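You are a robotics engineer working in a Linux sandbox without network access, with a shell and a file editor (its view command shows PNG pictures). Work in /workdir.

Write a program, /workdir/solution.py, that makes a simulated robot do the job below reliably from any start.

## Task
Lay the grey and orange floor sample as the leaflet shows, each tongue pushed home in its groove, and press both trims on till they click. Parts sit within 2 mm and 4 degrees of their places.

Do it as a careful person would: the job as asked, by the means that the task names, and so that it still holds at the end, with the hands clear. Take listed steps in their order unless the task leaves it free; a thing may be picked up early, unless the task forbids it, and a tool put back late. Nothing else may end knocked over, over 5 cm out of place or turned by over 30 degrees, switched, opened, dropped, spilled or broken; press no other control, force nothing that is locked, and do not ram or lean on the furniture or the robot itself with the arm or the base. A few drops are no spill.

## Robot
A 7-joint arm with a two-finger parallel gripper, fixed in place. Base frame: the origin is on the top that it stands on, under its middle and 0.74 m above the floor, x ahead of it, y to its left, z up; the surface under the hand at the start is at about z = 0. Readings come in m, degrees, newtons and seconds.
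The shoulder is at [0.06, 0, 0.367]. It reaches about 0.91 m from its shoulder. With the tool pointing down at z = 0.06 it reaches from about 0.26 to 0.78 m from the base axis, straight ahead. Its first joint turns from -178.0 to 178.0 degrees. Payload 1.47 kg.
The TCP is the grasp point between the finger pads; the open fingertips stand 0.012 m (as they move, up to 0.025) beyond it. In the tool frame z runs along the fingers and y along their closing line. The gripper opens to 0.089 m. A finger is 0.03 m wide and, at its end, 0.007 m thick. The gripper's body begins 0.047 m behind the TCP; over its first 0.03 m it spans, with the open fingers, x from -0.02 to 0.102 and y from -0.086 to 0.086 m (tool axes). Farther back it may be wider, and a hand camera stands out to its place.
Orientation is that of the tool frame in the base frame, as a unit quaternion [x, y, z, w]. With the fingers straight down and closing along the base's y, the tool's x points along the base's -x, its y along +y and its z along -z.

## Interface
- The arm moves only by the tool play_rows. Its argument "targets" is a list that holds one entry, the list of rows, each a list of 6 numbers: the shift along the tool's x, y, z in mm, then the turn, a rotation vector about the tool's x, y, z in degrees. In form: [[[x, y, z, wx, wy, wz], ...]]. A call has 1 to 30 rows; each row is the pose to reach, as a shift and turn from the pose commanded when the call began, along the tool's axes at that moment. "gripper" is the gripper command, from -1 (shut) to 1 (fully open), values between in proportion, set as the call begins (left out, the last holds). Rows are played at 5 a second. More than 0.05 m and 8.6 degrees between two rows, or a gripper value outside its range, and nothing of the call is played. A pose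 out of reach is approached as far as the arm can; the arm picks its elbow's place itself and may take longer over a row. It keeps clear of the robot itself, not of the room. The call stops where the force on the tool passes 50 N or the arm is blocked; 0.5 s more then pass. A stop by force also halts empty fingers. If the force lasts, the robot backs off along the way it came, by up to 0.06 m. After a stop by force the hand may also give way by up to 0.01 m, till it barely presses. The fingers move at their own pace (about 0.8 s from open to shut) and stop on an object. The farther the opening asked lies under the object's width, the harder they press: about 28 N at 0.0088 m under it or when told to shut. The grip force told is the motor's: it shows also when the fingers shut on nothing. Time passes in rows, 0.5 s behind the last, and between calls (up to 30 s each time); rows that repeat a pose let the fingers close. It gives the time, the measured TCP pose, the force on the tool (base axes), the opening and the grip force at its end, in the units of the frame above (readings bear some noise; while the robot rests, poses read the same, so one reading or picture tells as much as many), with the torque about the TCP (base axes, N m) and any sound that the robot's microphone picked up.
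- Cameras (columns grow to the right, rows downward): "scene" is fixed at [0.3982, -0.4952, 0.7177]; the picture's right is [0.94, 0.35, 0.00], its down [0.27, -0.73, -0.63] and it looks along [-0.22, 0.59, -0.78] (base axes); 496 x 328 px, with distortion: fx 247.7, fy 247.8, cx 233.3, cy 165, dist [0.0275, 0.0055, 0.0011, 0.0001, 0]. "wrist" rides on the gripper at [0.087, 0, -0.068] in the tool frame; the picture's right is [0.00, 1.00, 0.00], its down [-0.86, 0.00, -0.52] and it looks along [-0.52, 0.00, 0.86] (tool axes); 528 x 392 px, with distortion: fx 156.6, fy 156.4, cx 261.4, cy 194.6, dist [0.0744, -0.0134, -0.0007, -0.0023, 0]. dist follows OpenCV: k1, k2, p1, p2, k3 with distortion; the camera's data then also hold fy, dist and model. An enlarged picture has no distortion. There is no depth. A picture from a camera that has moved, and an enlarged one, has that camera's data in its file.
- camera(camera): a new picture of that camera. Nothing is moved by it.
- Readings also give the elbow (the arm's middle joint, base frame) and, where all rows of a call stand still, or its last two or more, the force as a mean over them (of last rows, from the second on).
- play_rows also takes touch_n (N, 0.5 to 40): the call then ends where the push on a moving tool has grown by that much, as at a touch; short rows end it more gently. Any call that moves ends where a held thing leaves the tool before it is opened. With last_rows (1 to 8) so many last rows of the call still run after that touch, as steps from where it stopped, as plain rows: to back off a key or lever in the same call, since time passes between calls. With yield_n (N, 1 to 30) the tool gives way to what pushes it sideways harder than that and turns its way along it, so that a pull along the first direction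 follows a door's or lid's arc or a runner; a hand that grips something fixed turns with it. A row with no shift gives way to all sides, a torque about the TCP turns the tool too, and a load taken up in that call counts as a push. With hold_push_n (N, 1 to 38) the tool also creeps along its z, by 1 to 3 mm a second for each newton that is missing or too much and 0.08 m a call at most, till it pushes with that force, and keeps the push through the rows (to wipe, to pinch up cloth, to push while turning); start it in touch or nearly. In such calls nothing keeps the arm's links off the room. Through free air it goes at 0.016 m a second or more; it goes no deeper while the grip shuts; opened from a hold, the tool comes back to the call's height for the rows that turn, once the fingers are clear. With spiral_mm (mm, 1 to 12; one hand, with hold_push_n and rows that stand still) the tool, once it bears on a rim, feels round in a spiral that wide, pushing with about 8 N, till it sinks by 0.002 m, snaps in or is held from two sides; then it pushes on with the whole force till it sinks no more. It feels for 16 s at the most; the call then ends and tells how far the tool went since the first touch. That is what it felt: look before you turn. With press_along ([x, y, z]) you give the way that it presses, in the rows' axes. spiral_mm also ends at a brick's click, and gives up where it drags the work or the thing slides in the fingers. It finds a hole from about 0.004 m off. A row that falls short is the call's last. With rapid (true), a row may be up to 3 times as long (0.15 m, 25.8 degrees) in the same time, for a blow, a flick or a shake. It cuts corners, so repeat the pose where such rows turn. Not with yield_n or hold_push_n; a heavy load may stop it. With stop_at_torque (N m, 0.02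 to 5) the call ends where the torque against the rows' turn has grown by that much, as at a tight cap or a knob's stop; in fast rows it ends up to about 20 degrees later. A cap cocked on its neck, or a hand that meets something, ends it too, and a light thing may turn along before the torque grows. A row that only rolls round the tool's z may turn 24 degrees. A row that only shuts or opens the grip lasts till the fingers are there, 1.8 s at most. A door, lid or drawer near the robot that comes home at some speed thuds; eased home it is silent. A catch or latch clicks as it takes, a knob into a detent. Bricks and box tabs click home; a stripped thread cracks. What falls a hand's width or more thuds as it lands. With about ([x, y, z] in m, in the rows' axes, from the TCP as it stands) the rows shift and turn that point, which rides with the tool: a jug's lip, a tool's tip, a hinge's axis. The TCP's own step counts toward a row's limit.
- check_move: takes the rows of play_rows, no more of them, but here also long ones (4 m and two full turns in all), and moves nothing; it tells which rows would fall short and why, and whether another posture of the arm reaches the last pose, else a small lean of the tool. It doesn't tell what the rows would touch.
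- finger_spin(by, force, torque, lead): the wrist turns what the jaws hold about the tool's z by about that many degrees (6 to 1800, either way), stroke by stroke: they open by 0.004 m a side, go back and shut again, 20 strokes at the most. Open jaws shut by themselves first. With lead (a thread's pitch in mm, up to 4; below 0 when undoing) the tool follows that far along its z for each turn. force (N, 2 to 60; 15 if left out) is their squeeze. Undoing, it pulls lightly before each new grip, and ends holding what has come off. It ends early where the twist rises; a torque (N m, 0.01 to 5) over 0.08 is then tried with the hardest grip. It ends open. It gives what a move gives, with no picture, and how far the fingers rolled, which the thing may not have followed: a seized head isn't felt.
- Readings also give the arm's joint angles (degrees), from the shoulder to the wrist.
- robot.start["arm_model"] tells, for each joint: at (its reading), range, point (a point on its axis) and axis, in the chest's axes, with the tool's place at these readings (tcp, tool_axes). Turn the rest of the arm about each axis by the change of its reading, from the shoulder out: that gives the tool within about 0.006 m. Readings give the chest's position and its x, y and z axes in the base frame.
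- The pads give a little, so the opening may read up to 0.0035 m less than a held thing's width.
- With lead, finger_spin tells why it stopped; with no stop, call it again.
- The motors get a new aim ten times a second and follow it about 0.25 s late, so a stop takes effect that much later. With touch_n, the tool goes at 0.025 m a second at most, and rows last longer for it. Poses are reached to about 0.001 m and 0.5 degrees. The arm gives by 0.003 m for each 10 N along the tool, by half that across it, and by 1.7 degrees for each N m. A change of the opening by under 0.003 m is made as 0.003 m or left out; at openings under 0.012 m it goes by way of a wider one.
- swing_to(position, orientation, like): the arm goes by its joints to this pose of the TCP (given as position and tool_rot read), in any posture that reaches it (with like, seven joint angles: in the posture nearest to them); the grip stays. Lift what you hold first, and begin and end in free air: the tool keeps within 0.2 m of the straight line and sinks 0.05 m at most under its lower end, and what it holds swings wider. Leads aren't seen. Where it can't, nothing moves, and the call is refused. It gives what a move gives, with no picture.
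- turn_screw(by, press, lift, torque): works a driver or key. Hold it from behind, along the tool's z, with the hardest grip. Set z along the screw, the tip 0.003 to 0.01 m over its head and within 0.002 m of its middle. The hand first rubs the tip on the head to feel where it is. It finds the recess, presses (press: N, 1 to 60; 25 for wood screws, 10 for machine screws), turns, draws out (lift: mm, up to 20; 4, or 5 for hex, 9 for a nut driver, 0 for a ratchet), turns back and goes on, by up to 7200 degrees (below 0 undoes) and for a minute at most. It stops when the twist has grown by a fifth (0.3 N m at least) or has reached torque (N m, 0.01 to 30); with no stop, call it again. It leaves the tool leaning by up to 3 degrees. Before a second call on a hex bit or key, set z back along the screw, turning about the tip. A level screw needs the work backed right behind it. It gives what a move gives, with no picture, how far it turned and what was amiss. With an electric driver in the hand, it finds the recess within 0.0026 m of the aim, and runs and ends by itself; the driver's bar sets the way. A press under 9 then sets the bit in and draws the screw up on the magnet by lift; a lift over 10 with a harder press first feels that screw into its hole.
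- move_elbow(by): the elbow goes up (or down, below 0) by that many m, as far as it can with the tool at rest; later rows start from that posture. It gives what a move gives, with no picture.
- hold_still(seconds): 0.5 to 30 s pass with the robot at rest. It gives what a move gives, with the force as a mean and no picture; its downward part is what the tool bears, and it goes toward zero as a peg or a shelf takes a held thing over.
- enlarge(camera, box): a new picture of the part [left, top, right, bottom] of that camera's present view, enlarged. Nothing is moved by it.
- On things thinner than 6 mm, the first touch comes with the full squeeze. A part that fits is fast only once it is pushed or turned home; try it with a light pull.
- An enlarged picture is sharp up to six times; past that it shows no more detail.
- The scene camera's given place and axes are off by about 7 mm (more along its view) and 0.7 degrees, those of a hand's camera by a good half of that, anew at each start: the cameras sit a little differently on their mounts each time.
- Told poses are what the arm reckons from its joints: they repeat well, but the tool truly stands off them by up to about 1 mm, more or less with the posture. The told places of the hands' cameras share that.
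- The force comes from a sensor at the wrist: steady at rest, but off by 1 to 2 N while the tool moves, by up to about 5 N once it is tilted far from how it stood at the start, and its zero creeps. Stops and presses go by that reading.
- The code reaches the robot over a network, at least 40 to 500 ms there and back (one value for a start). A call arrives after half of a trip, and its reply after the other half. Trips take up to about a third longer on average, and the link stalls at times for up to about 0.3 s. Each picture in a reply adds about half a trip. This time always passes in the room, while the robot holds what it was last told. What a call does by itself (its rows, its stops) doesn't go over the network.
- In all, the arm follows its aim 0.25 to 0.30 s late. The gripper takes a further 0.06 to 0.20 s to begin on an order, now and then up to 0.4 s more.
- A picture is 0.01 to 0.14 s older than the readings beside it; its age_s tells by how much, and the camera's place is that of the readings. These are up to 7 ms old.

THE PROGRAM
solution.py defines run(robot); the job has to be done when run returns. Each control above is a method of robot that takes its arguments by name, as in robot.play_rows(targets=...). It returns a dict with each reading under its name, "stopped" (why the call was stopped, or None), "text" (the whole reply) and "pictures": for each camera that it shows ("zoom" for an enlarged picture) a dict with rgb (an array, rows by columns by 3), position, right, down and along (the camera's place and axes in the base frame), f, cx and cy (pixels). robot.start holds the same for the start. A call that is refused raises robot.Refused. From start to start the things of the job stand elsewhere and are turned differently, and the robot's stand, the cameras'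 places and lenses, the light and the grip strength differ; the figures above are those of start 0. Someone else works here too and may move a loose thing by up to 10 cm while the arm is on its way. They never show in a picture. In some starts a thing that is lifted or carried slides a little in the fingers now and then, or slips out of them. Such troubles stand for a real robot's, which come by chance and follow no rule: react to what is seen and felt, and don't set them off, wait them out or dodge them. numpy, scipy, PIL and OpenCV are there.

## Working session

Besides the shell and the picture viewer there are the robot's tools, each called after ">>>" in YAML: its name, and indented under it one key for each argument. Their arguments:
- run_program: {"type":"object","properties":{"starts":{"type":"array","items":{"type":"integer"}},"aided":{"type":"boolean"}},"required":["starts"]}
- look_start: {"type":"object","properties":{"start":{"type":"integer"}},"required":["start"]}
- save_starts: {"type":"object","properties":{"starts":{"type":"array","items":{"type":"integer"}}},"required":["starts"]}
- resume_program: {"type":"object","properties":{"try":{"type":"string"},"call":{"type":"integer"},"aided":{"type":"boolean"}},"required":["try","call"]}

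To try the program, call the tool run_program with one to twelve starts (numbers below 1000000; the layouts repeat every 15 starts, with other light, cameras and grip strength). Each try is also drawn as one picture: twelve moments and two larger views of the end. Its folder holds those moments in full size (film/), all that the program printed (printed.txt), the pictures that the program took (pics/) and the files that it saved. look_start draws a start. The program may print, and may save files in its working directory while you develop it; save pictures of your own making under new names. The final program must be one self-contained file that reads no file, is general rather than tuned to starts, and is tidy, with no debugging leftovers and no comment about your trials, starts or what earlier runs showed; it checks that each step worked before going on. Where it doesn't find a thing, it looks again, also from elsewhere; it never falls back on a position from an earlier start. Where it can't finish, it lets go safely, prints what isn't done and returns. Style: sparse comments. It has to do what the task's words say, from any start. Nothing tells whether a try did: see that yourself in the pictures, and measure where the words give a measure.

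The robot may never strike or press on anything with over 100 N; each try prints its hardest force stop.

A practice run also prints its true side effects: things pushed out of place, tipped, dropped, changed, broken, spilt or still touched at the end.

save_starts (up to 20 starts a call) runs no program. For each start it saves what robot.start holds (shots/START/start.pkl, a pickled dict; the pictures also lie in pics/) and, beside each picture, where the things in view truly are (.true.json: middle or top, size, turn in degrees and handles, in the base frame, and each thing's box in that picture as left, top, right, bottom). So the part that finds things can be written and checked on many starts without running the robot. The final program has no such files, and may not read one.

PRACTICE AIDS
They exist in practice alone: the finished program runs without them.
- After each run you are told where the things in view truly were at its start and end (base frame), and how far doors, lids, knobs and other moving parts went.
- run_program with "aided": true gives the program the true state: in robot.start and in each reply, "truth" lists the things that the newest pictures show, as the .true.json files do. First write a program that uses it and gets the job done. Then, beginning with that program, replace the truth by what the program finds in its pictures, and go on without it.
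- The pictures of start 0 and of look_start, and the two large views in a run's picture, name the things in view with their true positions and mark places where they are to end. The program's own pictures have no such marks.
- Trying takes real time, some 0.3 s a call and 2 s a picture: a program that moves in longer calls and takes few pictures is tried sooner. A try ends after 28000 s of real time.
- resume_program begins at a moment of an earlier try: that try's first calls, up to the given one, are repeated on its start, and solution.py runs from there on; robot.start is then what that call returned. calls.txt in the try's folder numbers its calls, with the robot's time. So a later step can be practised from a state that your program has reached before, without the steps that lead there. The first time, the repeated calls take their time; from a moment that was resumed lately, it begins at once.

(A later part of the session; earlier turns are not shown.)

```bash
cd /workdir; wc -l src/*.py; cat src/p0_head.py src/p1_arm.py; cat build.sh dev.py
```

```text
  116 src/p0_head.py
  185 src/p1_arm.py
  367 src/p2_view.py
  497 src/p3_job.py
 1165 total
"""Lays the floor blocks as the leaflet shows and clicks both trims on.

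Poses are 4x4 matrices; lengths are in metres, angles in degrees. A part's origin is the
middle of its top face. The board's fence, and a block's tongues, lie on its -x and +y sides.
"""
from itertools import product

import cv2
import numpy as np
from numpy.linalg import inv, norm
from scipy.spatial.transform import Rotation

PATTERN = (("orange", "orange", "grey"), ("grey", "orange", "orange"), ("grey", "grey", "orange"))
SIDE, THICK, TONGUE = 0.054, 0.014, 0.003
SIZES = {"orange": (SIDE, SIDE), "grey": (SIDE, SIDE), "short": (0.186, 0.024), "long": (0.210, 0.024)}
HOLES = {"short": 0.075, "long": 0.090}
TONES = {"orange": (0, 1.0, 0.2), "grey": (0, -1.5, -3.0)}
NAMES = {"orange": "orange block", "grey": "grey block", "short": "short trim", "long": "long trim"}
TRAY_Z, BOARD_Z, PIN_Z, FLOOR_Z, CARRY_Z = 0.004, 0.020, 0.031, 0.034, 0.048
SHOULDER = np.array([0.06, 0.0, 0.367])
WRIST, FINGER = 0.247, 0.007
HIGH = 0.34


class Trouble(Exception):
    """A step did not work; it may be tried again."""


class GiveUp(Exception):
    """The job cannot be finished."""


# ---------------------------------------------------------------- geometry

def frame(x=0.0, y=0.0, z=0.0, yaw=0.0):
    c, s = np.cos(np.radians(yaw)), np.sin(np.radians(yaw))
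    return np.array([[c, -s, 0, x], [s, c, 0, y], [0, 0, 1, z], [0, 0, 0, 1]])


def twist(v):
    """Pose (or poses) from a shift and a rotation vector."""
    v = np.asarray(v, float)
    T = np.zeros(v.shape[:-1] + (4, 4))
    T[..., :3, :3] = Rotation.from_rotvec(v[..., 3:], degrees=True).as_matrix()
    T[..., :3, 3], T[..., 3, 3] = v[..., :3], 1
    return T


def untwist(T):
    return np.r_[T[:3, 3], Rotation.from_matrix(T[:3, :3]).as_rotvec(degrees=True)]


def apply(T, points):
    return np.asarray(points, float) @ T[:3, :3].T + T[:3, 3]


def wrap(angle, period=360):
    return (angle + period / 2) % period - period / 2


def bearing(v):
    return np.degrees(np.arctan2(v[1], v[0]))


def unit(angle):
    return frame(yaw=angle)[:3, 0]


def gap(A, B):
    """Distance and angle between two poses."""
    d = untwist(inv(A) @ B)
    return norm(d[:3]), norm(d[3:])


def corners(xs, ys, zs):
    return np.array(list(product(xs, ys, zs)), float)


def outline(kind):
    a, b = np.array(SIZES[kind]) / 2
    return corners((-a, a), (-b, b), (0, -THICK))


def hand(point, heading, lean=0.0):
    """Tool pointing down, camera toward heading, fingers tipped toward heading by lean."""
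    return frame(*point, heading) @ np.diag([1.0, -1, -1, 1]) @ twist([0, 0, 0, 0, lean, 0])


def fingertip(opening):
    """How far the fingertips stand beyond the TCP."""
    return np.interp(opening, [0, 0.024, 0.040, 0.057, 0.066, 0.089],
                     [0.0242, 0.0249, 0.0240, 0.0214, 0.0196, 0.0120])


def stance(point, heading, lean, opening, depth):
    """Tool pose whose fingers reach depth below point, with the part of them below it centred on it."""
    T = hand(point, heading, lean)
    T[:3, 3] += np.clip(0.00042 * lean, -0.01, 0.01) * unit(heading) - fingertip(opening) * T[:3, 2]
    T[2, 3] += 0.015 * abs(np.sin(np.radians(lean))) - depth
    return T


def polar(T):
    """Azimuth and radius of the wrist, TCP height, roll against the azimuth, and tilt."""
    wrist = T[:3, 3] - WRIST * T[:3, 2] - SHOULDER
    heading = bearing(T[:3, 1]) + 90
    tilt = untwist(inv(hand((0, 0, 0), heading)) @ T)[3:]
    return np.r_[bearing(wrist), norm(wrist[:2]), T[2, 3], wrap(heading - bearing(wrist)), tilt]


def unpolar(c):
    T = hand((0, 0, c[2]), c[0] + c[3]) @ twist(np.r_[0, 0, 0, c[4:]])
    T[:2, 3] = (SHOULDER + c[1] * unit(c[0]) + WRIST * T[:3, 2])[:2]
    return T


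# ---------------------------------------------------------------- arm

def box_distance(points, low, high):
    d = np.maximum(np.subtract(low, points), points - np.asarray(high))
    return norm(np.maximum(d, 0), axis=-1) + np.minimum(d.max(axis=-1), 0)


def post_distance(points, x, y, radius, top):
    return np.maximum(np.hypot(points[:, 0] - x, points[:, 1] - y) - radius, points[:, 2] - top)


def hand_balls(opening):
    """Spheres (x, y, z, radius) that cover the hand and wrist; the first six are the fingers."""
    half = opening / 2
    balls = [(x, s * (half + 0.004), 0.012, 0.01) for x in (-0.007, 0.007) for s in (-1, 1)]
    for y, z, radius in ((half + 0.01, -0.014, 0.017), (0.55 * half + 0.04, -0.05, 0.024),
                         (0.022, -0.08, 0.034), (0.02, -0.125, 0.038)):
        balls += [(0, -y, z, radius), (0, y, z, radius)]
    return balls + [(0.087, 0, -0.072, 0.024), (0.055, 0, -0.1, 0.015), (-0.045, 0, -0.095, 0.028),
                    (0, 0, -0.17, 0.048), (0, 0, -0.22, 0.052), (0, 0, -0.27, 0.06)]


def thinned(poses, count):
    return [poses[i] for i in np.unique(np.linspace(0, len(poses) - 1, count).round().astype(int))]


def cheapest(options, count):
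    return sorted((o for o in options if np.isfinite(o[0])), key=lambda o: o[0])[:count]


class Arm:
    """Moves the tool along paths that keep clear of the stand and the leaflet."""

    def __init__(self, robot):
        self.robot = robot
        self.leaflet = None
        self.load = None
        self.read(robot.start)

    def read(self, reply):
        self.reply = reply
        self.pose = frame(*reply["position"])
        self.pose[:3, :3] = Rotation.from_quat(reply["tool_rot"]).as_matrix()
        self.opening = reply["opening"]
        return reply

    def rows(self, poses):
        return [[(untwist(inv(self.pose) @ T) * [1000, 1000, 1000, 1, 1, 1]).tolist() for T in poses]]

    def play(self, poses, opening=None, **options):
        """Plays the poses; returns why it stopped, or None."""
        if opening is not None:
            options["gripper"] = float(np.clip(opening / 0.0889 * 2 - 1, -1, 1))
        for i in range(0, len(poses), 20):
            stopped = self.read(self.robot.play_rows(targets=self.rows(poses[i:i + 20]), **options))["stopped"]
            if stopped:
                return stopped
        return None

    def grip(self, opening):
        self.play([self.pose], opening)

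    @staticmethod
    def line(start, goal, step):
        d = untwist(inv(start) @ goal)
        n = int(max(1, np.ceil(norm(d[:3]) / step), np.ceil(norm(d[3:]) / 7.5)))
        return [start @ twist(d * (i + 1) / n) for i in range(n)]

    def settle(self, goal, stopped):
        if not stopped and 0.0006 < gap(self.pose, goal)[0] < 0.015:
            stopped = self.play(self.line(self.pose, goal, 0.01))
        distance, angle = gap(self.pose, goal)
        if stopped or distance > 0.003 or angle > 2:
            raise Trouble(stopped or "the arm fell short of its goal")

    def slide(self, goal, step=0.02, opening=None):
        self.settle(goal, self.play(self.line(self.pose, goal, step), opening))

    def rise(self, height, step=0.015):
        self.slide(frame(z=height) @ self.pose, step)

    def feel(self, goal, force=4.0, step=0.002, creep=0.004):
        """Goes straight toward goal, slowest at the end; tells whether it touched something."""
        d = untwist(inv(self.pose) @ goal)
        near = self.pose @ twist(d * max(0, 1 - creep / max(norm(d[:3]), 1e-6)))
        return bool(self.play(self.line(self.pose, near, step) + self.line(near, goal, 0.001), touch_n=force))

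    def distance(self, points):
        """From each point to the stand, the arm's base or the leaflet."""
        distance = np.min([box_distance(points, (-0.14, -0.135, 0.07), (0.14, 0.21, 0.1)),
                           post_distance(points, 0, 0, 0.12, 0.1), post_distance(points, 0.06, 0, 0.065, 0.45),
                           post_distance(points, -0.11, 0.17, 0.05, 2)], axis=0)
        if self.leaflet is not None:
            local = apply(inv(self.leaflet), points)
            distance = np.minimum(distance, np.maximum(box_distance(local, (-0.21, 0, -1), (0.21, 0.2, 0.27)),
                                                       local @ [0, -0.866, 0.5]))
        return distance

    def spare(self, T, opening, load):
        """Room to spare at a tool pose: outer reach, inner reach, roll, obstacles, table."""
        c = polar(T)
        inward = -unit(c[0]) + T[:3, 2] * (unit(c[0]) @ T[:3, 2])
        joint = T[:3, 3] - WRIST * T[:3, 2] + 0.076 * inward / norm(inward)
        balls = np.array(hand_balls(opening))
        points, radii = apply(T, balls[:, :3]), balls[:, 3]
        table = (points[6:, 2] - radii[6:]).min() - FLOOR_Z
        points, radii = np.vstack([points, joint]), np.r_[radii, 0.06]
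        if load is not None:
            kind, held = load
            rim = outline(kind)[::2] - [0, 0, THICK / 2]
            rim = np.concatenate([np.linspace(rim[i], rim[i + 2], 9) for i in (0, 1)])
            points, radii = np.vstack([points, apply(T @ held, rim)]), np.r_[radii, [THICK / 2] * len(rim)]
        return np.array([0.645 - norm(joint - SHOULDER), c[1] - 0.195, (172 - abs(c[3])) / 1000,
                         (self.distance(points) - radii).min(), 3 * table])

    def strain(self, T, opening, load=None):
        """0 for an easy pose, growing as the room to spare shrinks, and infinite without any."""
        spare = self.spare(T, opening, load)
        if spare.min() < 0:
            return np.inf
        cost = (np.maximum(0, 1 - spare / [0.03, 0.04, 0.04, 0.04, 0.03]) ** 2).sum()
        if self.leaflet is not None:
            camera = apply(inv(self.leaflet) @ T, (0.087, 0, -0.072))
            cost += 0.5 * (camera[1] > -0.025 and camera[2] < 0.14)
        return cost

    def here(self):
        c = polar(self.pose)
        roll = -self.reply["joint angles"][6]
        c[3] = roll + wrap(c[3] - roll)
        return c

    def routes(self, a, b, floor, opening, load):
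        """Clear paths between two polar poses that cross over at TCP height floor or higher."""
        need = np.minimum(0.012, np.minimum(*(self.spare(unpolar(c), opening, load) for c in (a, b))) - 0.002)
        need[2] = -1
        for height, radius in product((floor, floor + 0.07, max(floor, HIGH)), (None, 0.32, 0.42, 0.25, 0.52)):
            way = np.array([a, a, a, b, b, b])
            way[1:5, 2] = np.maximum(way[1:5, 2], height)
            if radius:
                way[2:4, 1] = radius
            poses = []
            for c, d in zip(way, np.diff(way, axis=0)):
                tilt = norm(d[4:])
                length = norm([np.radians(d[0]) * (c[1] + max(0, d[1])), d[1], d[2]])
                turn = abs(d[0] + d[3]) + tilt
                length += WRIST * np.radians(tilt + turn * np.radians(norm(c[4:]) + tilt))
                n = int(np.ceil(max(length / 0.03, turn / 7.5) - 1e-6))
                poses += [unpolar(c + d * (i + 1) / n) for i in range(n)]
            if all((self.spare(T, opening, load) >= need).all() for T in poses):
                yield poses or [unpolar(b)]

    def can_follow(self, poses):
        try:
            return not self.robot.check_move(targets=self.rows(poses)).get("would fall short")
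        except self.robot.Refused:
            return False

    def travel(self, goal, floor, opening=None, then=()):
        """Goes to goal if the arm can follow a clear path there and on through the poses then."""
        width = self.opening if opening is None else max(opening, self.opening)
        for _, poses in zip(range(3), self.routes(self.here(), polar(goal), floor, width, self.load)):
            if self.can_follow(thinned(poses, 30 - len(then)) + list(then)):
                self.settle(goal, self.play(poses, opening))
                return True
        return False

    def travel_to_best(self, options, floor, opening=None):
        """Options are (cost, goal, later poses); goes to the cheapest that works and returns it."""
        for option in cheapest(options, 10):
            if self.travel(option[1], floor, opening, option[2]):
                return option
        raise Trouble("no way to reach the spot")

    def unwind(self):
        """Puts the arm, high up, into its plain elbow-up posture."""
        c = np.r_[self.here()[0], 0.33, HIGH + 0.05, 0, 0, 0]
        near = np.r_[c[:3], np.clip(self.here()[3], -150, 150), 0, 0]
        if self.travel(unpolar(near), 0.1):
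            T = unpolar(c)
            turn = Rotation.from_matrix(T[:3, :3]).as_quat().tolist()
            self.read(self.robot.swing_to(position=T[:3, 3].tolist(), orientation=turn,
                                          like=[float(c[0]), -25, 0, 135, 0, 70, 0]))


#!/bin/bash
cd /workdir; cat src/p*.py > sol.py; cat sol.py $1 > solution.py; python -c "import solution"


# ======== development wrapper
import pickle, inspect as _i, time as _t
np.set_printoptions(precision=2,suppress=True,linewidth=200)
LOG=[]; TXT=[]
def say(*a): TXT.append(' '.join(str(x) for x in a))
_print=print
def print(*a): _print(*a); say('!!',*a)
def mm(A,B): return untwist(inv(A)@B)*[1000,1000,1000,1,1,1]
def run(robot, _run=run):
    J={}
    en=robot.enlarge
    oi=Job.__init__
    def init(s,r): oi(s,r); J['j']=s
    Job.__init__=init
    ol=Job.look
    def look(s,points=None,camera='wrist'):
        pics={}
        class R:
            start=robot.start
            def enlarge(_,**k): r=en(**k); pics['r']=r; return r
        s.robot=R()
        try: v=ol(s,points,camera)
        finally: s.robot=robot
        tag=[f.function for f in _i.stack()[1:5] if not f.function.startswith(('look','<','w_'))][0]
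        if _i.stack()[1].function=='look_at_board': tag+='.board'
        LOG.append(dict(tag=tag,pic=pics['r']['pictures']['zoom'],tool=s.arm.pose,opening=s.arm.opening,cam=camera,pts=points,mount=s.mount,board=s.board,load=s.arm.load,laid=list(s.laid),truth=pics['r'].get('truth'),wood=s.wood,leaflet=s.arm.leaflet))
        return v
    Job.look=look
    def hook(cls,name,fn):
        o=getattr(cls,name)
        def w_(s,*a,**k):
            pre=dict(board=getattr(s,'board',None),load=getattr(getattr(s,'arm',s),'load',None))
            r=o(s,*a,**k); fn(s,a,r,pre); return r
        setattr(cls,name,w_)
    n=lambda:'#%d'%(len(LOG)-1)
    hook(Job,'survey',lambda s,a,r,p:say('survey',n(),s.board[:2,3]*1000,round(bearing(s.board[:,0]),1),'leaflet',apply(s.arm.leaflet,(0,.0965,0))[:2]*1000,round(bearing(s.arm.leaflet[:,0]),1)))
    hook(Job,'calibrate',lambda s,a,r,p:say('calib',n(),mm(np.eye(4),s.mount),s.board[:2,3]*1000,round(bearing(s.board[:,0]),2)))
    hook(Job,'track_board',lambda s,a,r,p:say('  board',n(),r,mm(p['board'],s.board)[[0,1,2,5]],round(seen_merit(a[0],board_edges(6,s.laid),s.board),2)))
    hook(Job,'scan',lambda s,a,r,p:say('  scan',n(),[(k[0]+'%.2f'%v) for v,k,T in s.stock]))
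    hook(Job,'examine',lambda s,a,r,p:say(len(s.laid),'examine',n(),a[0],None if r is None else (r[:3,3]*1000,round(bearing(r[:,0])),round(np.degrees(np.arccos(min(1,r[2,2]))),1))))
    hook(Job,'pick',lambda s,a,r,p:say('  pick',n(),polar(s.arm.pose),'op',round(s.arm.opening*1000,1),'shift',mm(a[1],s.source)[[0,1,2,5]],np.round(s.arm.reply['joint angles']),'' if r[1] is not None else 'STAGING'))
    hook(Job,'check_load',lambda s,a,r,p:say('  held',n(),mm(inv(p['load'][1]),inv(s.arm.load[1])),'op',round(s.arm.opening*1000,1)))
    hook(Job,'lower',lambda s,a,r,p:say('  lower',round(r*1000,1),bool(s.arm.reply['stopped']),np.array(s.arm.reply['wrist_force']),polar(s.arm.pose)[[1,3,5]]))
    hook(Job,'inspect',lambda s,a,r,p:say('  inspect',n(),None if r is None else mm(a[1],r)[[0,1,2,5]]))
    def felt(s,a,r,p):
        c=_i.stack()[2].function
        if c=='push_home' and len(a)>1 or c=='press_home' or (r and c!='lower'): say('    feel',c,r,round(gap(s.pose,a[0])[0]*1000,1),'z',round(s.pose[2,3]*1000,1),np.array(s.reply['wrist_force']))
    hook(Arm,'feel',felt)
    def played(s,a,r,p):
        if s.reply.get('heard') or _i.stack()[2].function=='press_home' and r: say('    heard',s.reply.get('heard'),'z',round(s.pose[2,3]*1000,1),np.array(s.reply['wrist_force']))
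    hook(Arm,'play',played)
    hook(Arm,'can_follow',lambda s,a,r,p:r or say('    nofollow',_i.stack()[3].function,polar(a[0][-1])))
    t=_t.process_time()
    try: _run(robot)
    finally:
        _print('cpu',round(_t.process_time()-t)); pickle.dump(LOG,open('log.pkl','wb')); open('log.txt','w').write('\n'.join(TXT)+'\n')
```

```bash
cd /workdir; cat src/p2_view.py
```

```text
# ---------------------------------------------------------------- pictures

def camera_pose(picture):
    T = frame(*picture["position"])
    axes = np.array([picture["right"], picture["down"], picture["along"]]).T
    T[:3, :3] = Rotation.from_matrix(axes).as_matrix()
    return T


def hand_boxes(opening):
    half, tip = opening / 2, fingertip(opening)
    boxes = [corners((-0.036, 0.036), (-0.058, 0.058), (-0.07, -0.045))]
    for s in (-1, 1):
        boxes += [corners((-0.016, 0.016), (s * (half - 0.001), s * (half + 0.009)), (tip - 0.012, tip + 0.001)),
                  corners((-0.017, 0.017), (s * (half - 0.001), s * (half + 0.02)), (-0.03, tip - 0.008)),
                  corners((-0.017, 0.017), (s * 0.01, s * 0.09), (-0.07, -0.02))]
    return boxes


class View:
    """An undistorted picture as log brightness and two colour differences."""

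    def __init__(self, picture, mount):
        self.told = camera_pose(picture)
        self.pose = self.told @ mount
        self.f, self.centre = picture["f"], np.array([picture["cx"], picture["cy"]])
        r, g, b = cv2.split(np.log(np.asarray(picture["rgb"], np.float32) + 8))
        self.image = cv2.merge([(r + g + b) / 3, 1.5 * (r - g), g - b])
        self.hidden = np.zeros(r.shape, np.uint8)
        self.layers = {}

    def pixels(self, local):
        return self.f * local[..., :2] / np.maximum(local[..., 2:], 1e-3) + self.centre

    def project(self, points):
        return self.pixels(apply(inv(self.pose), points))

    def hide(self, points):
        hull = cv2.convexHull(np.clip(self.project(points), -3e4, 3e4).astype(np.int32))
        cv2.fillConvexPoly(self.hidden, hull, 1)
        cv2.polylines(self.hidden, [hull], True, 1, 7)
        self.layers = {}

    def layer(self, blur):
        level = round(2 * np.log2(np.clip(blur, 0.7, 16)))
        if level not in self.layers:
            self.layers[level] = cv2.GaussianBlur(self.image, (0, 0), 2 ** (level / 2))
            self.layers[level][self.hidden > 0] = np.nan
        return self.layers[level]

    def sample(self, pixels, blur=1.0):
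        """Picture values at these pixels; NaN where nothing is seen."""
        grid = np.clip(pixels, -9, 3000).astype(np.float32).reshape(len(pixels), -1, 2)
        values = cv2.remap(self.layer(blur), grid, None, cv2.INTER_LINEAR, borderValue=(np.nan,) * 3)
        return values.reshape(pixels.shape[:-1] + (3,))

    def colour(self, points):
        values = self.sample(self.project(points))
        values = values[np.isfinite(values[:, 0])]
        return np.median(values, axis=0) if 3 * len(values) > len(points) else np.full(3, np.nan)

    def scale(self, point):
        """Pixels to a metre, at this point."""
        return self.f / max(apply(inv(self.pose), point)[2], 0.03)

    def lines(self, edges, poses):
        """End pixels of a model's edges at each of its poses, and their inward normals."""
        local = inv(self.pose) @ poses
        ends = edges["ends"].copy()
        eye, run = inv(local[0])[:3, 3] - ends[:, 0], ends[:, 1] - ends[:, 0]
        ends[..., 2] -= (edges["drop"] * (eye[:, 0] * run[:, 1] > eye[:, 1] * run[:, 0]))[:, None]
        ends = ends.reshape(-1, 3) @ local[:, :3, :3].transpose(0, 2, 1) + local[:, None, :3, 3]
        ends = self.pixels(ends).reshape(len(poses), -1, 2, 2)
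        run = ends[:, :, 1] - ends[:, :, 0]
        return ends, run[..., ::-1] * [1, -1] / (norm(run, axis=-1, keepdims=True) + 1e-6)

    def steps(self, ends, inward, tone, blur):
        """Size of the colour step across each line, counted along tone where that is not zero."""
        along = ends[:, :, :1] + np.linspace(0.06, 0.94, 7)[:, None] * (ends[:, :, 1:] - ends[:, :, :1])
        side = inward[:, :, None] * blur
        step = (self.sample(along + side, blur) - self.sample(along - side, blur)).mean(axis=2)
        return np.where(tone.any(axis=-1), np.maximum((step * tone).sum(axis=-1), 0), norm(step, axis=-1))

    def match(self, edges, poses, blur=None):
        """From 0 to 1, how clearly each edge shows at each pose; NaN where it is out of sight."""
        ends, inward = self.lines(edges, poses)
        if blur is None:
            blur = np.clip(0.4 * np.median((ends[:, :, 0] * inward[0]).sum(axis=-1).std(axis=0)), 1, 16)
        return clearness(self.steps(ends, inward, edges["tone"], blur))

    def marks(self, edges, T, reach):
        """For each edge: a pixel on the clearest step nearby, the normal, and a weight."""
        ends, inward = self.lines(edges, T[None])
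        offsets = np.linspace(-reach, reach, 25)
        size = self.steps(ends + offsets[:, None, None, None] * inward[:, :, None], inward, edges["tone"], 1)
        size = np.where(np.isfinite(size).all(axis=0), size, 0)
        peak = size.argmax(axis=0)
        near = np.maximum(size - 0.75 * size.max(axis=0), 1e-9) * (abs(offsets[:, None] - offsets[peak]) < 1.5)
        shift = offsets @ near / near.sum(axis=0)
        weight = clearness(size.max(axis=0)) ** 2 * (peak % 24 != 0)
        return ends[0].mean(axis=1) + shift[:, None] * inward[0], inward[0], weight


def clearness(step):
    return step / (step + 0.15)


def edge_run(start, end, count, drop=0.0, tone=(0, 0, 0)):
    """An edge cut into pieces, its inside on the left. Seen from outside it shows lower by drop."""
    points = np.linspace(start, end, count + 1)
    edges = np.zeros(count, [("ends", float, (2, 3)), ("drop", float), ("tone", np.float32, 3)])
    edges["ends"], edges["drop"], edges["tone"] = np.stack([points[:-1], points[1:]], axis=1), drop, tone
    return edges


def box_edges(a, b, inset, counts, drop=0.0, tone=(0, 0, 0), x=0.0):
    """The -y, +x, +y and -x sides of a level rectangle."""
    c, d = a - inset, b - inset
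    return np.concatenate([edge_run((x - c, -b, 0), (x + c, -b, 0), counts[0], drop, tone),
                           edge_run((x + a, -d, 0), (x + a, d, 0), counts[1], drop, tone),
                           edge_run((x + c, b, 0), (x - c, b, 0), counts[0], drop, tone),
                           edge_run((x - a, d, 0), (x - a, -d, 0), counts[1], drop, tone)])


def part_edges(kind):
    a, b = np.array(SIZES[kind]) / 2
    if kind in TONES:
        return box_edges(a, b, 0.002, (2, 2), 0.0035, TONES[kind])
    holes = [box_edges(0.0034, 0.0034, 0.0016, (1, 1), 0, (-1, 0, 0), s * HOLES[kind]) for s in (-1, 1)]
    return np.concatenate([box_edges(a, b, 0.002, (4, 2))] + holes)


def laid_edges(kind):
    """The edges of a part in its place that stand free of its neighbours."""
    edges = part_edges(kind)
    return edges[:4] if kind in TONES else edges


def board_edges(count, laid=()):
    """The fence and the board's open sides, less what the parts laid so far cover."""
    dark, grey, light, z = (-0.75, -0.35, -0.55), (0, -0.6, -0.8), (1, 0, 0), FLOOR_Z
    edges = np.concatenate([edge_run((-0.12, 0.117, z), (-0.12, -0.063, z), count, THICK, grey),
                            edge_run((0.063, 0.12, z), (-0.117, 0.12, z), count, THICK, grey),
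                            edge_run((0.12, -0.117, BOARD_Z), (0.12, 0.117, BOARD_Z), count, 0, light),
                            edge_run((-0.117, -0.12, BOARD_Z), (0.117, -0.12, BOARD_Z), count, 0, light),
                            edge_run((-0.096, -0.063, z), (-0.096, 0.09, z), count, THICK, dark),
                            edge_run((-0.09, 0.096, z), (0.063, 0.096, z), count, THICK, dark),
                            edge_run((-0.118, -0.066, z), (-0.098, -0.066, z), 1, THICK, dark),
                            edge_run((0.066, 0.098, z), (0.066, 0.118, z), 1, THICK, dark)])
    for kind, place in laid:
        near = abs(apply(inv(place), edges["ends"])[..., :2]) < np.array(SIZES[kind]) / 2 + 0.005
        edges = edges[~near.all(axis=2).any(axis=1)]
    return edges


def leaflet_edges():
    """The sheet, from the middle of its foot; the first six pieces are the foot."""
    pale, top = (0.4, -0.55, -0.7), np.array([0, 0.1525, 0.265])
    left, right = np.array([-0.21, 0, 0]), np.array([0.21, 0, 0])
    return np.concatenate([edge_run(left, right, 6, tone=pale), edge_run(right, right + 0.6 * top, 4),
                           edge_run(left + 0.6 * top, left, 4)])


def sweep(view, edges, centre, half, period, cell, count):
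    """Searches the level plane through centre for a flat model; gives the likeliest poses."""
    ends = edges["ends"][..., :2]
    extent = norm(ends, axis=-1).max()
    n, pad = int(half / cell), int(extent / cell) + 2
    size, found = 2 * (n + pad) + 1, []
    lens = np.array([[view.f, 0, view.centre[0]], [0, view.f, view.centre[1]], [0, 0, 1]])
    grid = np.array([[cell, 0, -cell * (n + pad)], [0, cell, -cell * (n + pad)], [0, 0, 0], [0, 0, 1]])
    image = view.layer(0.6 * cell * view.scale(centre))
    for yaw in np.linspace(0, period, int(period / np.degrees(1.6 * cell / extent)) + 1, endpoint=False):
        plane = frame(*centre, yaw) @ grid
        top = cv2.warpPerspective(image, lens @ (inv(view.pose) @ plane)[:3], (size, size),
                                  flags=cv2.INTER_LINEAR | cv2.WARP_INVERSE_MAP, borderValue=(np.nan,) * 3)
        slopes = [np.nan_to_num(cv2.Sobel(top, -1, i, 1 - i, ksize=1), copy=False) for i in (0, 1)]
        score = 0
        for (a, b), tone in zip(ends / cell, edges["tone"]):
            axis = int(abs(b - a).argmax())
            x, y = np.round((a + b) / 2).astype(int) + pad
            length = int(abs(b - a)[axis]) | 1
            step = cv2.blur(slopes[axis], (1, length) if axis else (length, 1))[y:y + 2 * n + 1, x:x + 2 * n + 1]
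            if tone.any():
                height = np.maximum(step @ (tone * np.float32(np.sign((b - a)[axis]) * (1 - 2 * axis))), 0)
            else:
                height = np.sqrt((step * step) @ np.ones(3, np.float32))
            score = score + np.log(clearness(height) + 0.1)
        rows, cols = np.nonzero(score == cv2.dilate(score, np.ones((9, 9))))
        for i in np.argsort(-score[rows, cols])[:count]:
            found.append((score[rows[i], cols[i]], frame(*(plane @ [cols[i] + pad, rows[i] + pad, 1])[:3], yaw)))
    best = []
    for _, T in sorted(found, key=lambda f: -f[0]):
        if len(best) < count and all(norm(T[:3, 3] - B[:3, 3]) > 0.012 or
                                     abs(wrap(bearing(T[:, 0]) - bearing(B[:, 0]), period)) > 25 for B in best):
            best.append(T)
    return best


def climb(views, edges, guess, spread, rounds=9, crowd=240):
    """Cross-entropy search near guess; spread is the doubt along and about the model's own axes."""
    random = np.random.default_rng(0)
    mean, cover = np.zeros(6), np.eye(6)
    for _ in range(rounds):
        tries = random.multivariate_normal(mean, cover, crowd)
        tries[0] = mean
        poses = guess @ twist(tries * spread)
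        score = np.mean([np.nan_to_num(v.match(edges, poses), nan=0.2).mean(axis=1) for v in views], axis=0)
        elite = tries[np.argsort(0.002 * (tries ** 2).sum(axis=1) - score)[:crowd // 10]]
        mean, cover = elite.mean(axis=0), 0.75 * np.cov(elite.T) + 0.25 * cover
    return guess @ twist(mean * spread)


def polish(views, edges, poses, place, spread):
    """Robust least squares for the x with which place(view, x) meets the edges seen near poses."""
    spread = np.asarray(spread, float)
    x, probes = np.zeros(len(spread)), np.vstack([np.zeros(len(spread)), 0.01 * np.eye(len(spread))])
    for reach in (4.0, 3.0, 2.5):
        marks = [view.marks(edges, T, reach) for view, T in zip(views, poses)]
        weight = np.concatenate([m[2] for m in marks])
        for _ in range(5):
            misses = np.hstack([((view.lines(edges, place(view, (x + probes) * spread))[0].mean(axis=2) - pixel)
                                 * normal).sum(axis=-1) for view, (pixel, normal, _) in zip(views, marks)])
            miss, slope = misses[0], (misses[1:] - misses[0]) / 0.01
            typical = max(0.5, 2 * np.median(np.r_[0, abs(miss[weight > 0.02])]))
            trust = slope * weight / (1 + (miss / typical) ** 2)
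            x = x - np.linalg.solve(trust @ slope.T + 0.1 * np.eye(len(x)), trust @ miss + 0.1 * x)
        poses = [place(view, x * spread) for view in views]
    return x * spread


def fit(views, edges, guess, spread):
    rough = climb(views, edges, guess, spread)
    return guess @ twist(polish(views, edges, [rough] * len(views), lambda view, x: guess @ twist(x), spread))


def support(views, edges, T, width=0.001):
    """How clearly each edge shows, as a mean over the pictures that see it."""
    seen = np.array([v.match(edges, T[None], max(1, width * v.scale(T[:3, 3])))[0] for v in views])
    return np.nansum(seen, axis=0) / np.maximum(np.isfinite(seen).sum(axis=0), 1)


def flat(shift, turn, lift=0.0):
    return [shift, shift, lift, 0, 0, turn]


def merit(views, edges, T, width=0.001):
    return np.exp(np.log(support(views, edges, T, width) + 0.1).mean()) - 0.1


def seen_merit(view, edges, T):
    """Like merit, but over the edges in sight only."""
    seen = view.match(edges, T[None], max(1, 0.0007 * view.scale(T[:3, 3])))[0]
    seen = seen[np.isfinite(seen)]
    return np.exp(np.log(seen + 0.1).mean()) - 0.1 if len(seen) >= 3 else 0.0


def board_colours(view, board):
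    """Colours of the board's wood and of its fence."""
    run = np.linspace(-0.055, 0.055, 12)
    wood = np.vstack([corners(run, [-0.113], [BOARD_Z]), corners([0.108], run, [BOARD_Z])])
    fence = np.vstack([corners([-0.108], run, [FLOOR_Z]), corners(run, [0.108], [FLOOR_Z])])
    return view.colour(apply(board, wood)), view.colour(apply(board, fence))


def find_board(view, centre, half, laid=()):
    """The likeliest pose of the board, with its merit."""
    edges, found = board_edges(3, laid), []
    for T in sweep(view, edges, (*centre[:2], 0.026), half, 360, 0.005, 6):
        T = climb([view], edges, frame(z=-0.026) @ T, flat(0.005, 2, 0.004))
        wood, fence = board_colours(view, T)
        if (wood - fence > [0.1, 0.08, 0.1]).all():
            found.append((merit([view], edges, T, 0.003), T))
    return max(found, key=lambda f: f[0], default=(0, None))


def calibrate(views, board):
    """Finds the wrist camera's true seat on its mount and the board's pose together."""
    def place(view, x):
        return view.pose @ inv(view.told @ twist(x[..., :6])) @ board @ twist(x[..., 6:])

    edges = board_edges(6)
    poses = [climb([view], edges, board, [0.004, 0.004, 0.003, 0.2, 0.2, 0.8]) for view in views]
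    x = polish(views, edges, poses, place, [0.003, 0.003, 0.005, 0.5, 0.5, 0.5, *flat(0.01, 2)])
    return twist(x[:6]), board @ twist(x[6:])


def find_leaflet(views, board):
    """The likeliest pose of the leaflet's foot, with its merit."""
    edges, found = leaflet_edges(), []
    for view in views:
        for T in sweep(view, edges[:6], board[:3, 3], 0.42, 360, 0.007, 12):
            if apply(inv(T), board[:3, 3])[1] < -0.1:
                T = climb(views, edges, T, [0.025, 0.005, 0, 0, 0, 1.5], 7, 120)
                found.append((merit(views, edges, T, 0.003), T))
    return max(found, key=lambda f: f[0], default=(0, None))


def tongue_signs(view, T):
    """For a block's x and y axis: above 0 where the tongue shows on its proper side, below 0 opposite."""
    def strip(side, run):
        return view.colour(apply(T @ frame(yaw=side), corners((0.0287, 0.0293), run, [-0.0065])))

    middle, ends = np.linspace(-0.016, 0.016, 9), (-0.025, -0.0235, -0.022, 0.022, 0.0235, 0.025)
    wood = np.nan_to_num([(strip(side, middle) - strip(side, ends)) @ [0.4, 0.5, 1.0] for side in (180, 90, 0, 270)])
    return wood[:2] - wood[2:]


def find_parts(view, kind, centre, half, wood):
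    """Poses and merits of the parts of a kind near centre; wood is the board's colour."""
    edges, block, found = part_edges(kind), kind in TONES, []
    for T in sweep(view, edges, centre, half, 90 if block else 180, 0.002, (8 if block else 2) if half > 0.05 else 2):
        T = fit([view], edges, T, flat(0.002, 2.5 if block else 1, 0.001))
        a, b = np.array(SIZES[kind]) / 2 - 0.005
        redness = (view.colour(apply(T, corners(np.linspace(-a, a, 9), (-b, 0, b), [0]))) - wood)[1]
        value = merit([view], edges, T, 0.0015)
        if (redness > 0.2 if kind == "orange" else -0.6 < redness < -0.12) and value > (0.33 if kind == "grey" else 0.4):
            found.append((value, T))
    return sorted(found, key=lambda f: -f[0])


def lie(view, kind, T):
    """Refines a part's pose in full; one that lies all but level is taken to be so."""
    edges = part_edges(kind)
    level = fit([view], edges, T, flat(0.001, 1, 0.004))
    tilted = fit([view], edges, level, [0.002, 0.002, 0.004, 8, 8 if kind in TONES else 3, 1.5])
    if tilted[2, 2] < np.cos(np.radians(3 if kind in TONES else 2)) and \
            merit([view], edges, tilted) > merit([view], edges, level) + 0.02:
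        return tilted
    rests = np.array([0, TRAY_Z, BOARD_Z, FLOOR_Z]) + THICK
    rest = rests[(abs(rests - level[2, 3]) - [0, 0.001, 0, 0]).argmin()]
    if abs(rest - level[2, 3]) > 0.003:
        return level
    return fit([view], edges, frame(z=rest - level[2, 3]) @ level, flat(0.001, 0.5))


def clutter(view, T, opening):
    """The strongest edges where the two fingers would come down beside a part."""
    spots = [corners(np.linspace(-0.017, 0.017, 12), s * (opening / 2 + np.linspace(0, 0.009, 6)), [-0.006])
             for s in (-1, 1)]
    patch = view.sample(view.project(apply(T, np.reshape(spots, (2, 12, 6, 3)))), 0.0006 * view.scale(T[:3, 3]))
    rises = [np.nan_to_num(norm(np.diff(patch, axis=axis), axis=-1)).reshape(2, -1) for axis in (1, 2)]
    return np.percentile(np.hstack(rises), 95, axis=1).max()


def fit_held(view, kind, T):
    """The pose of a part in the fingers, its x axis toward the camera; None if it is not clear."""
    edges = part_edges(kind)
    view.hidden[:] = 0
    T = fit([view], edges, T, [0.003, 0.0007, 0.002, 0.5, 3, 0.5])
    return T if seen_merit(view, edges, T) > 0.25 else None


def pushable(kind, place, T):
    """Whether a part lies so on the board that pushing or pressing takes it home."""
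    x, y, z = (T - place)[:3, 3]
    turn = abs(wrap(bearing(T[:, 0]) - bearing(place[:, 0]), 360 if kind in TONES else 180))
    if kind not in TONES:
        return np.hypot(x, y) < 0.002 and abs(z) < 0.004 and turn < 1.5
    return -0.003 < x < 0.025 and -0.025 < y < 0.003 and abs(z) < 0.003 and turn < 8


def seated(kind, place, T):
    x, y = (T - place)[:2, 3]
    return kind not in TONES or (x < 0.001 and y > -0.001 and abs(T[1, 0]) < 0.025)
```

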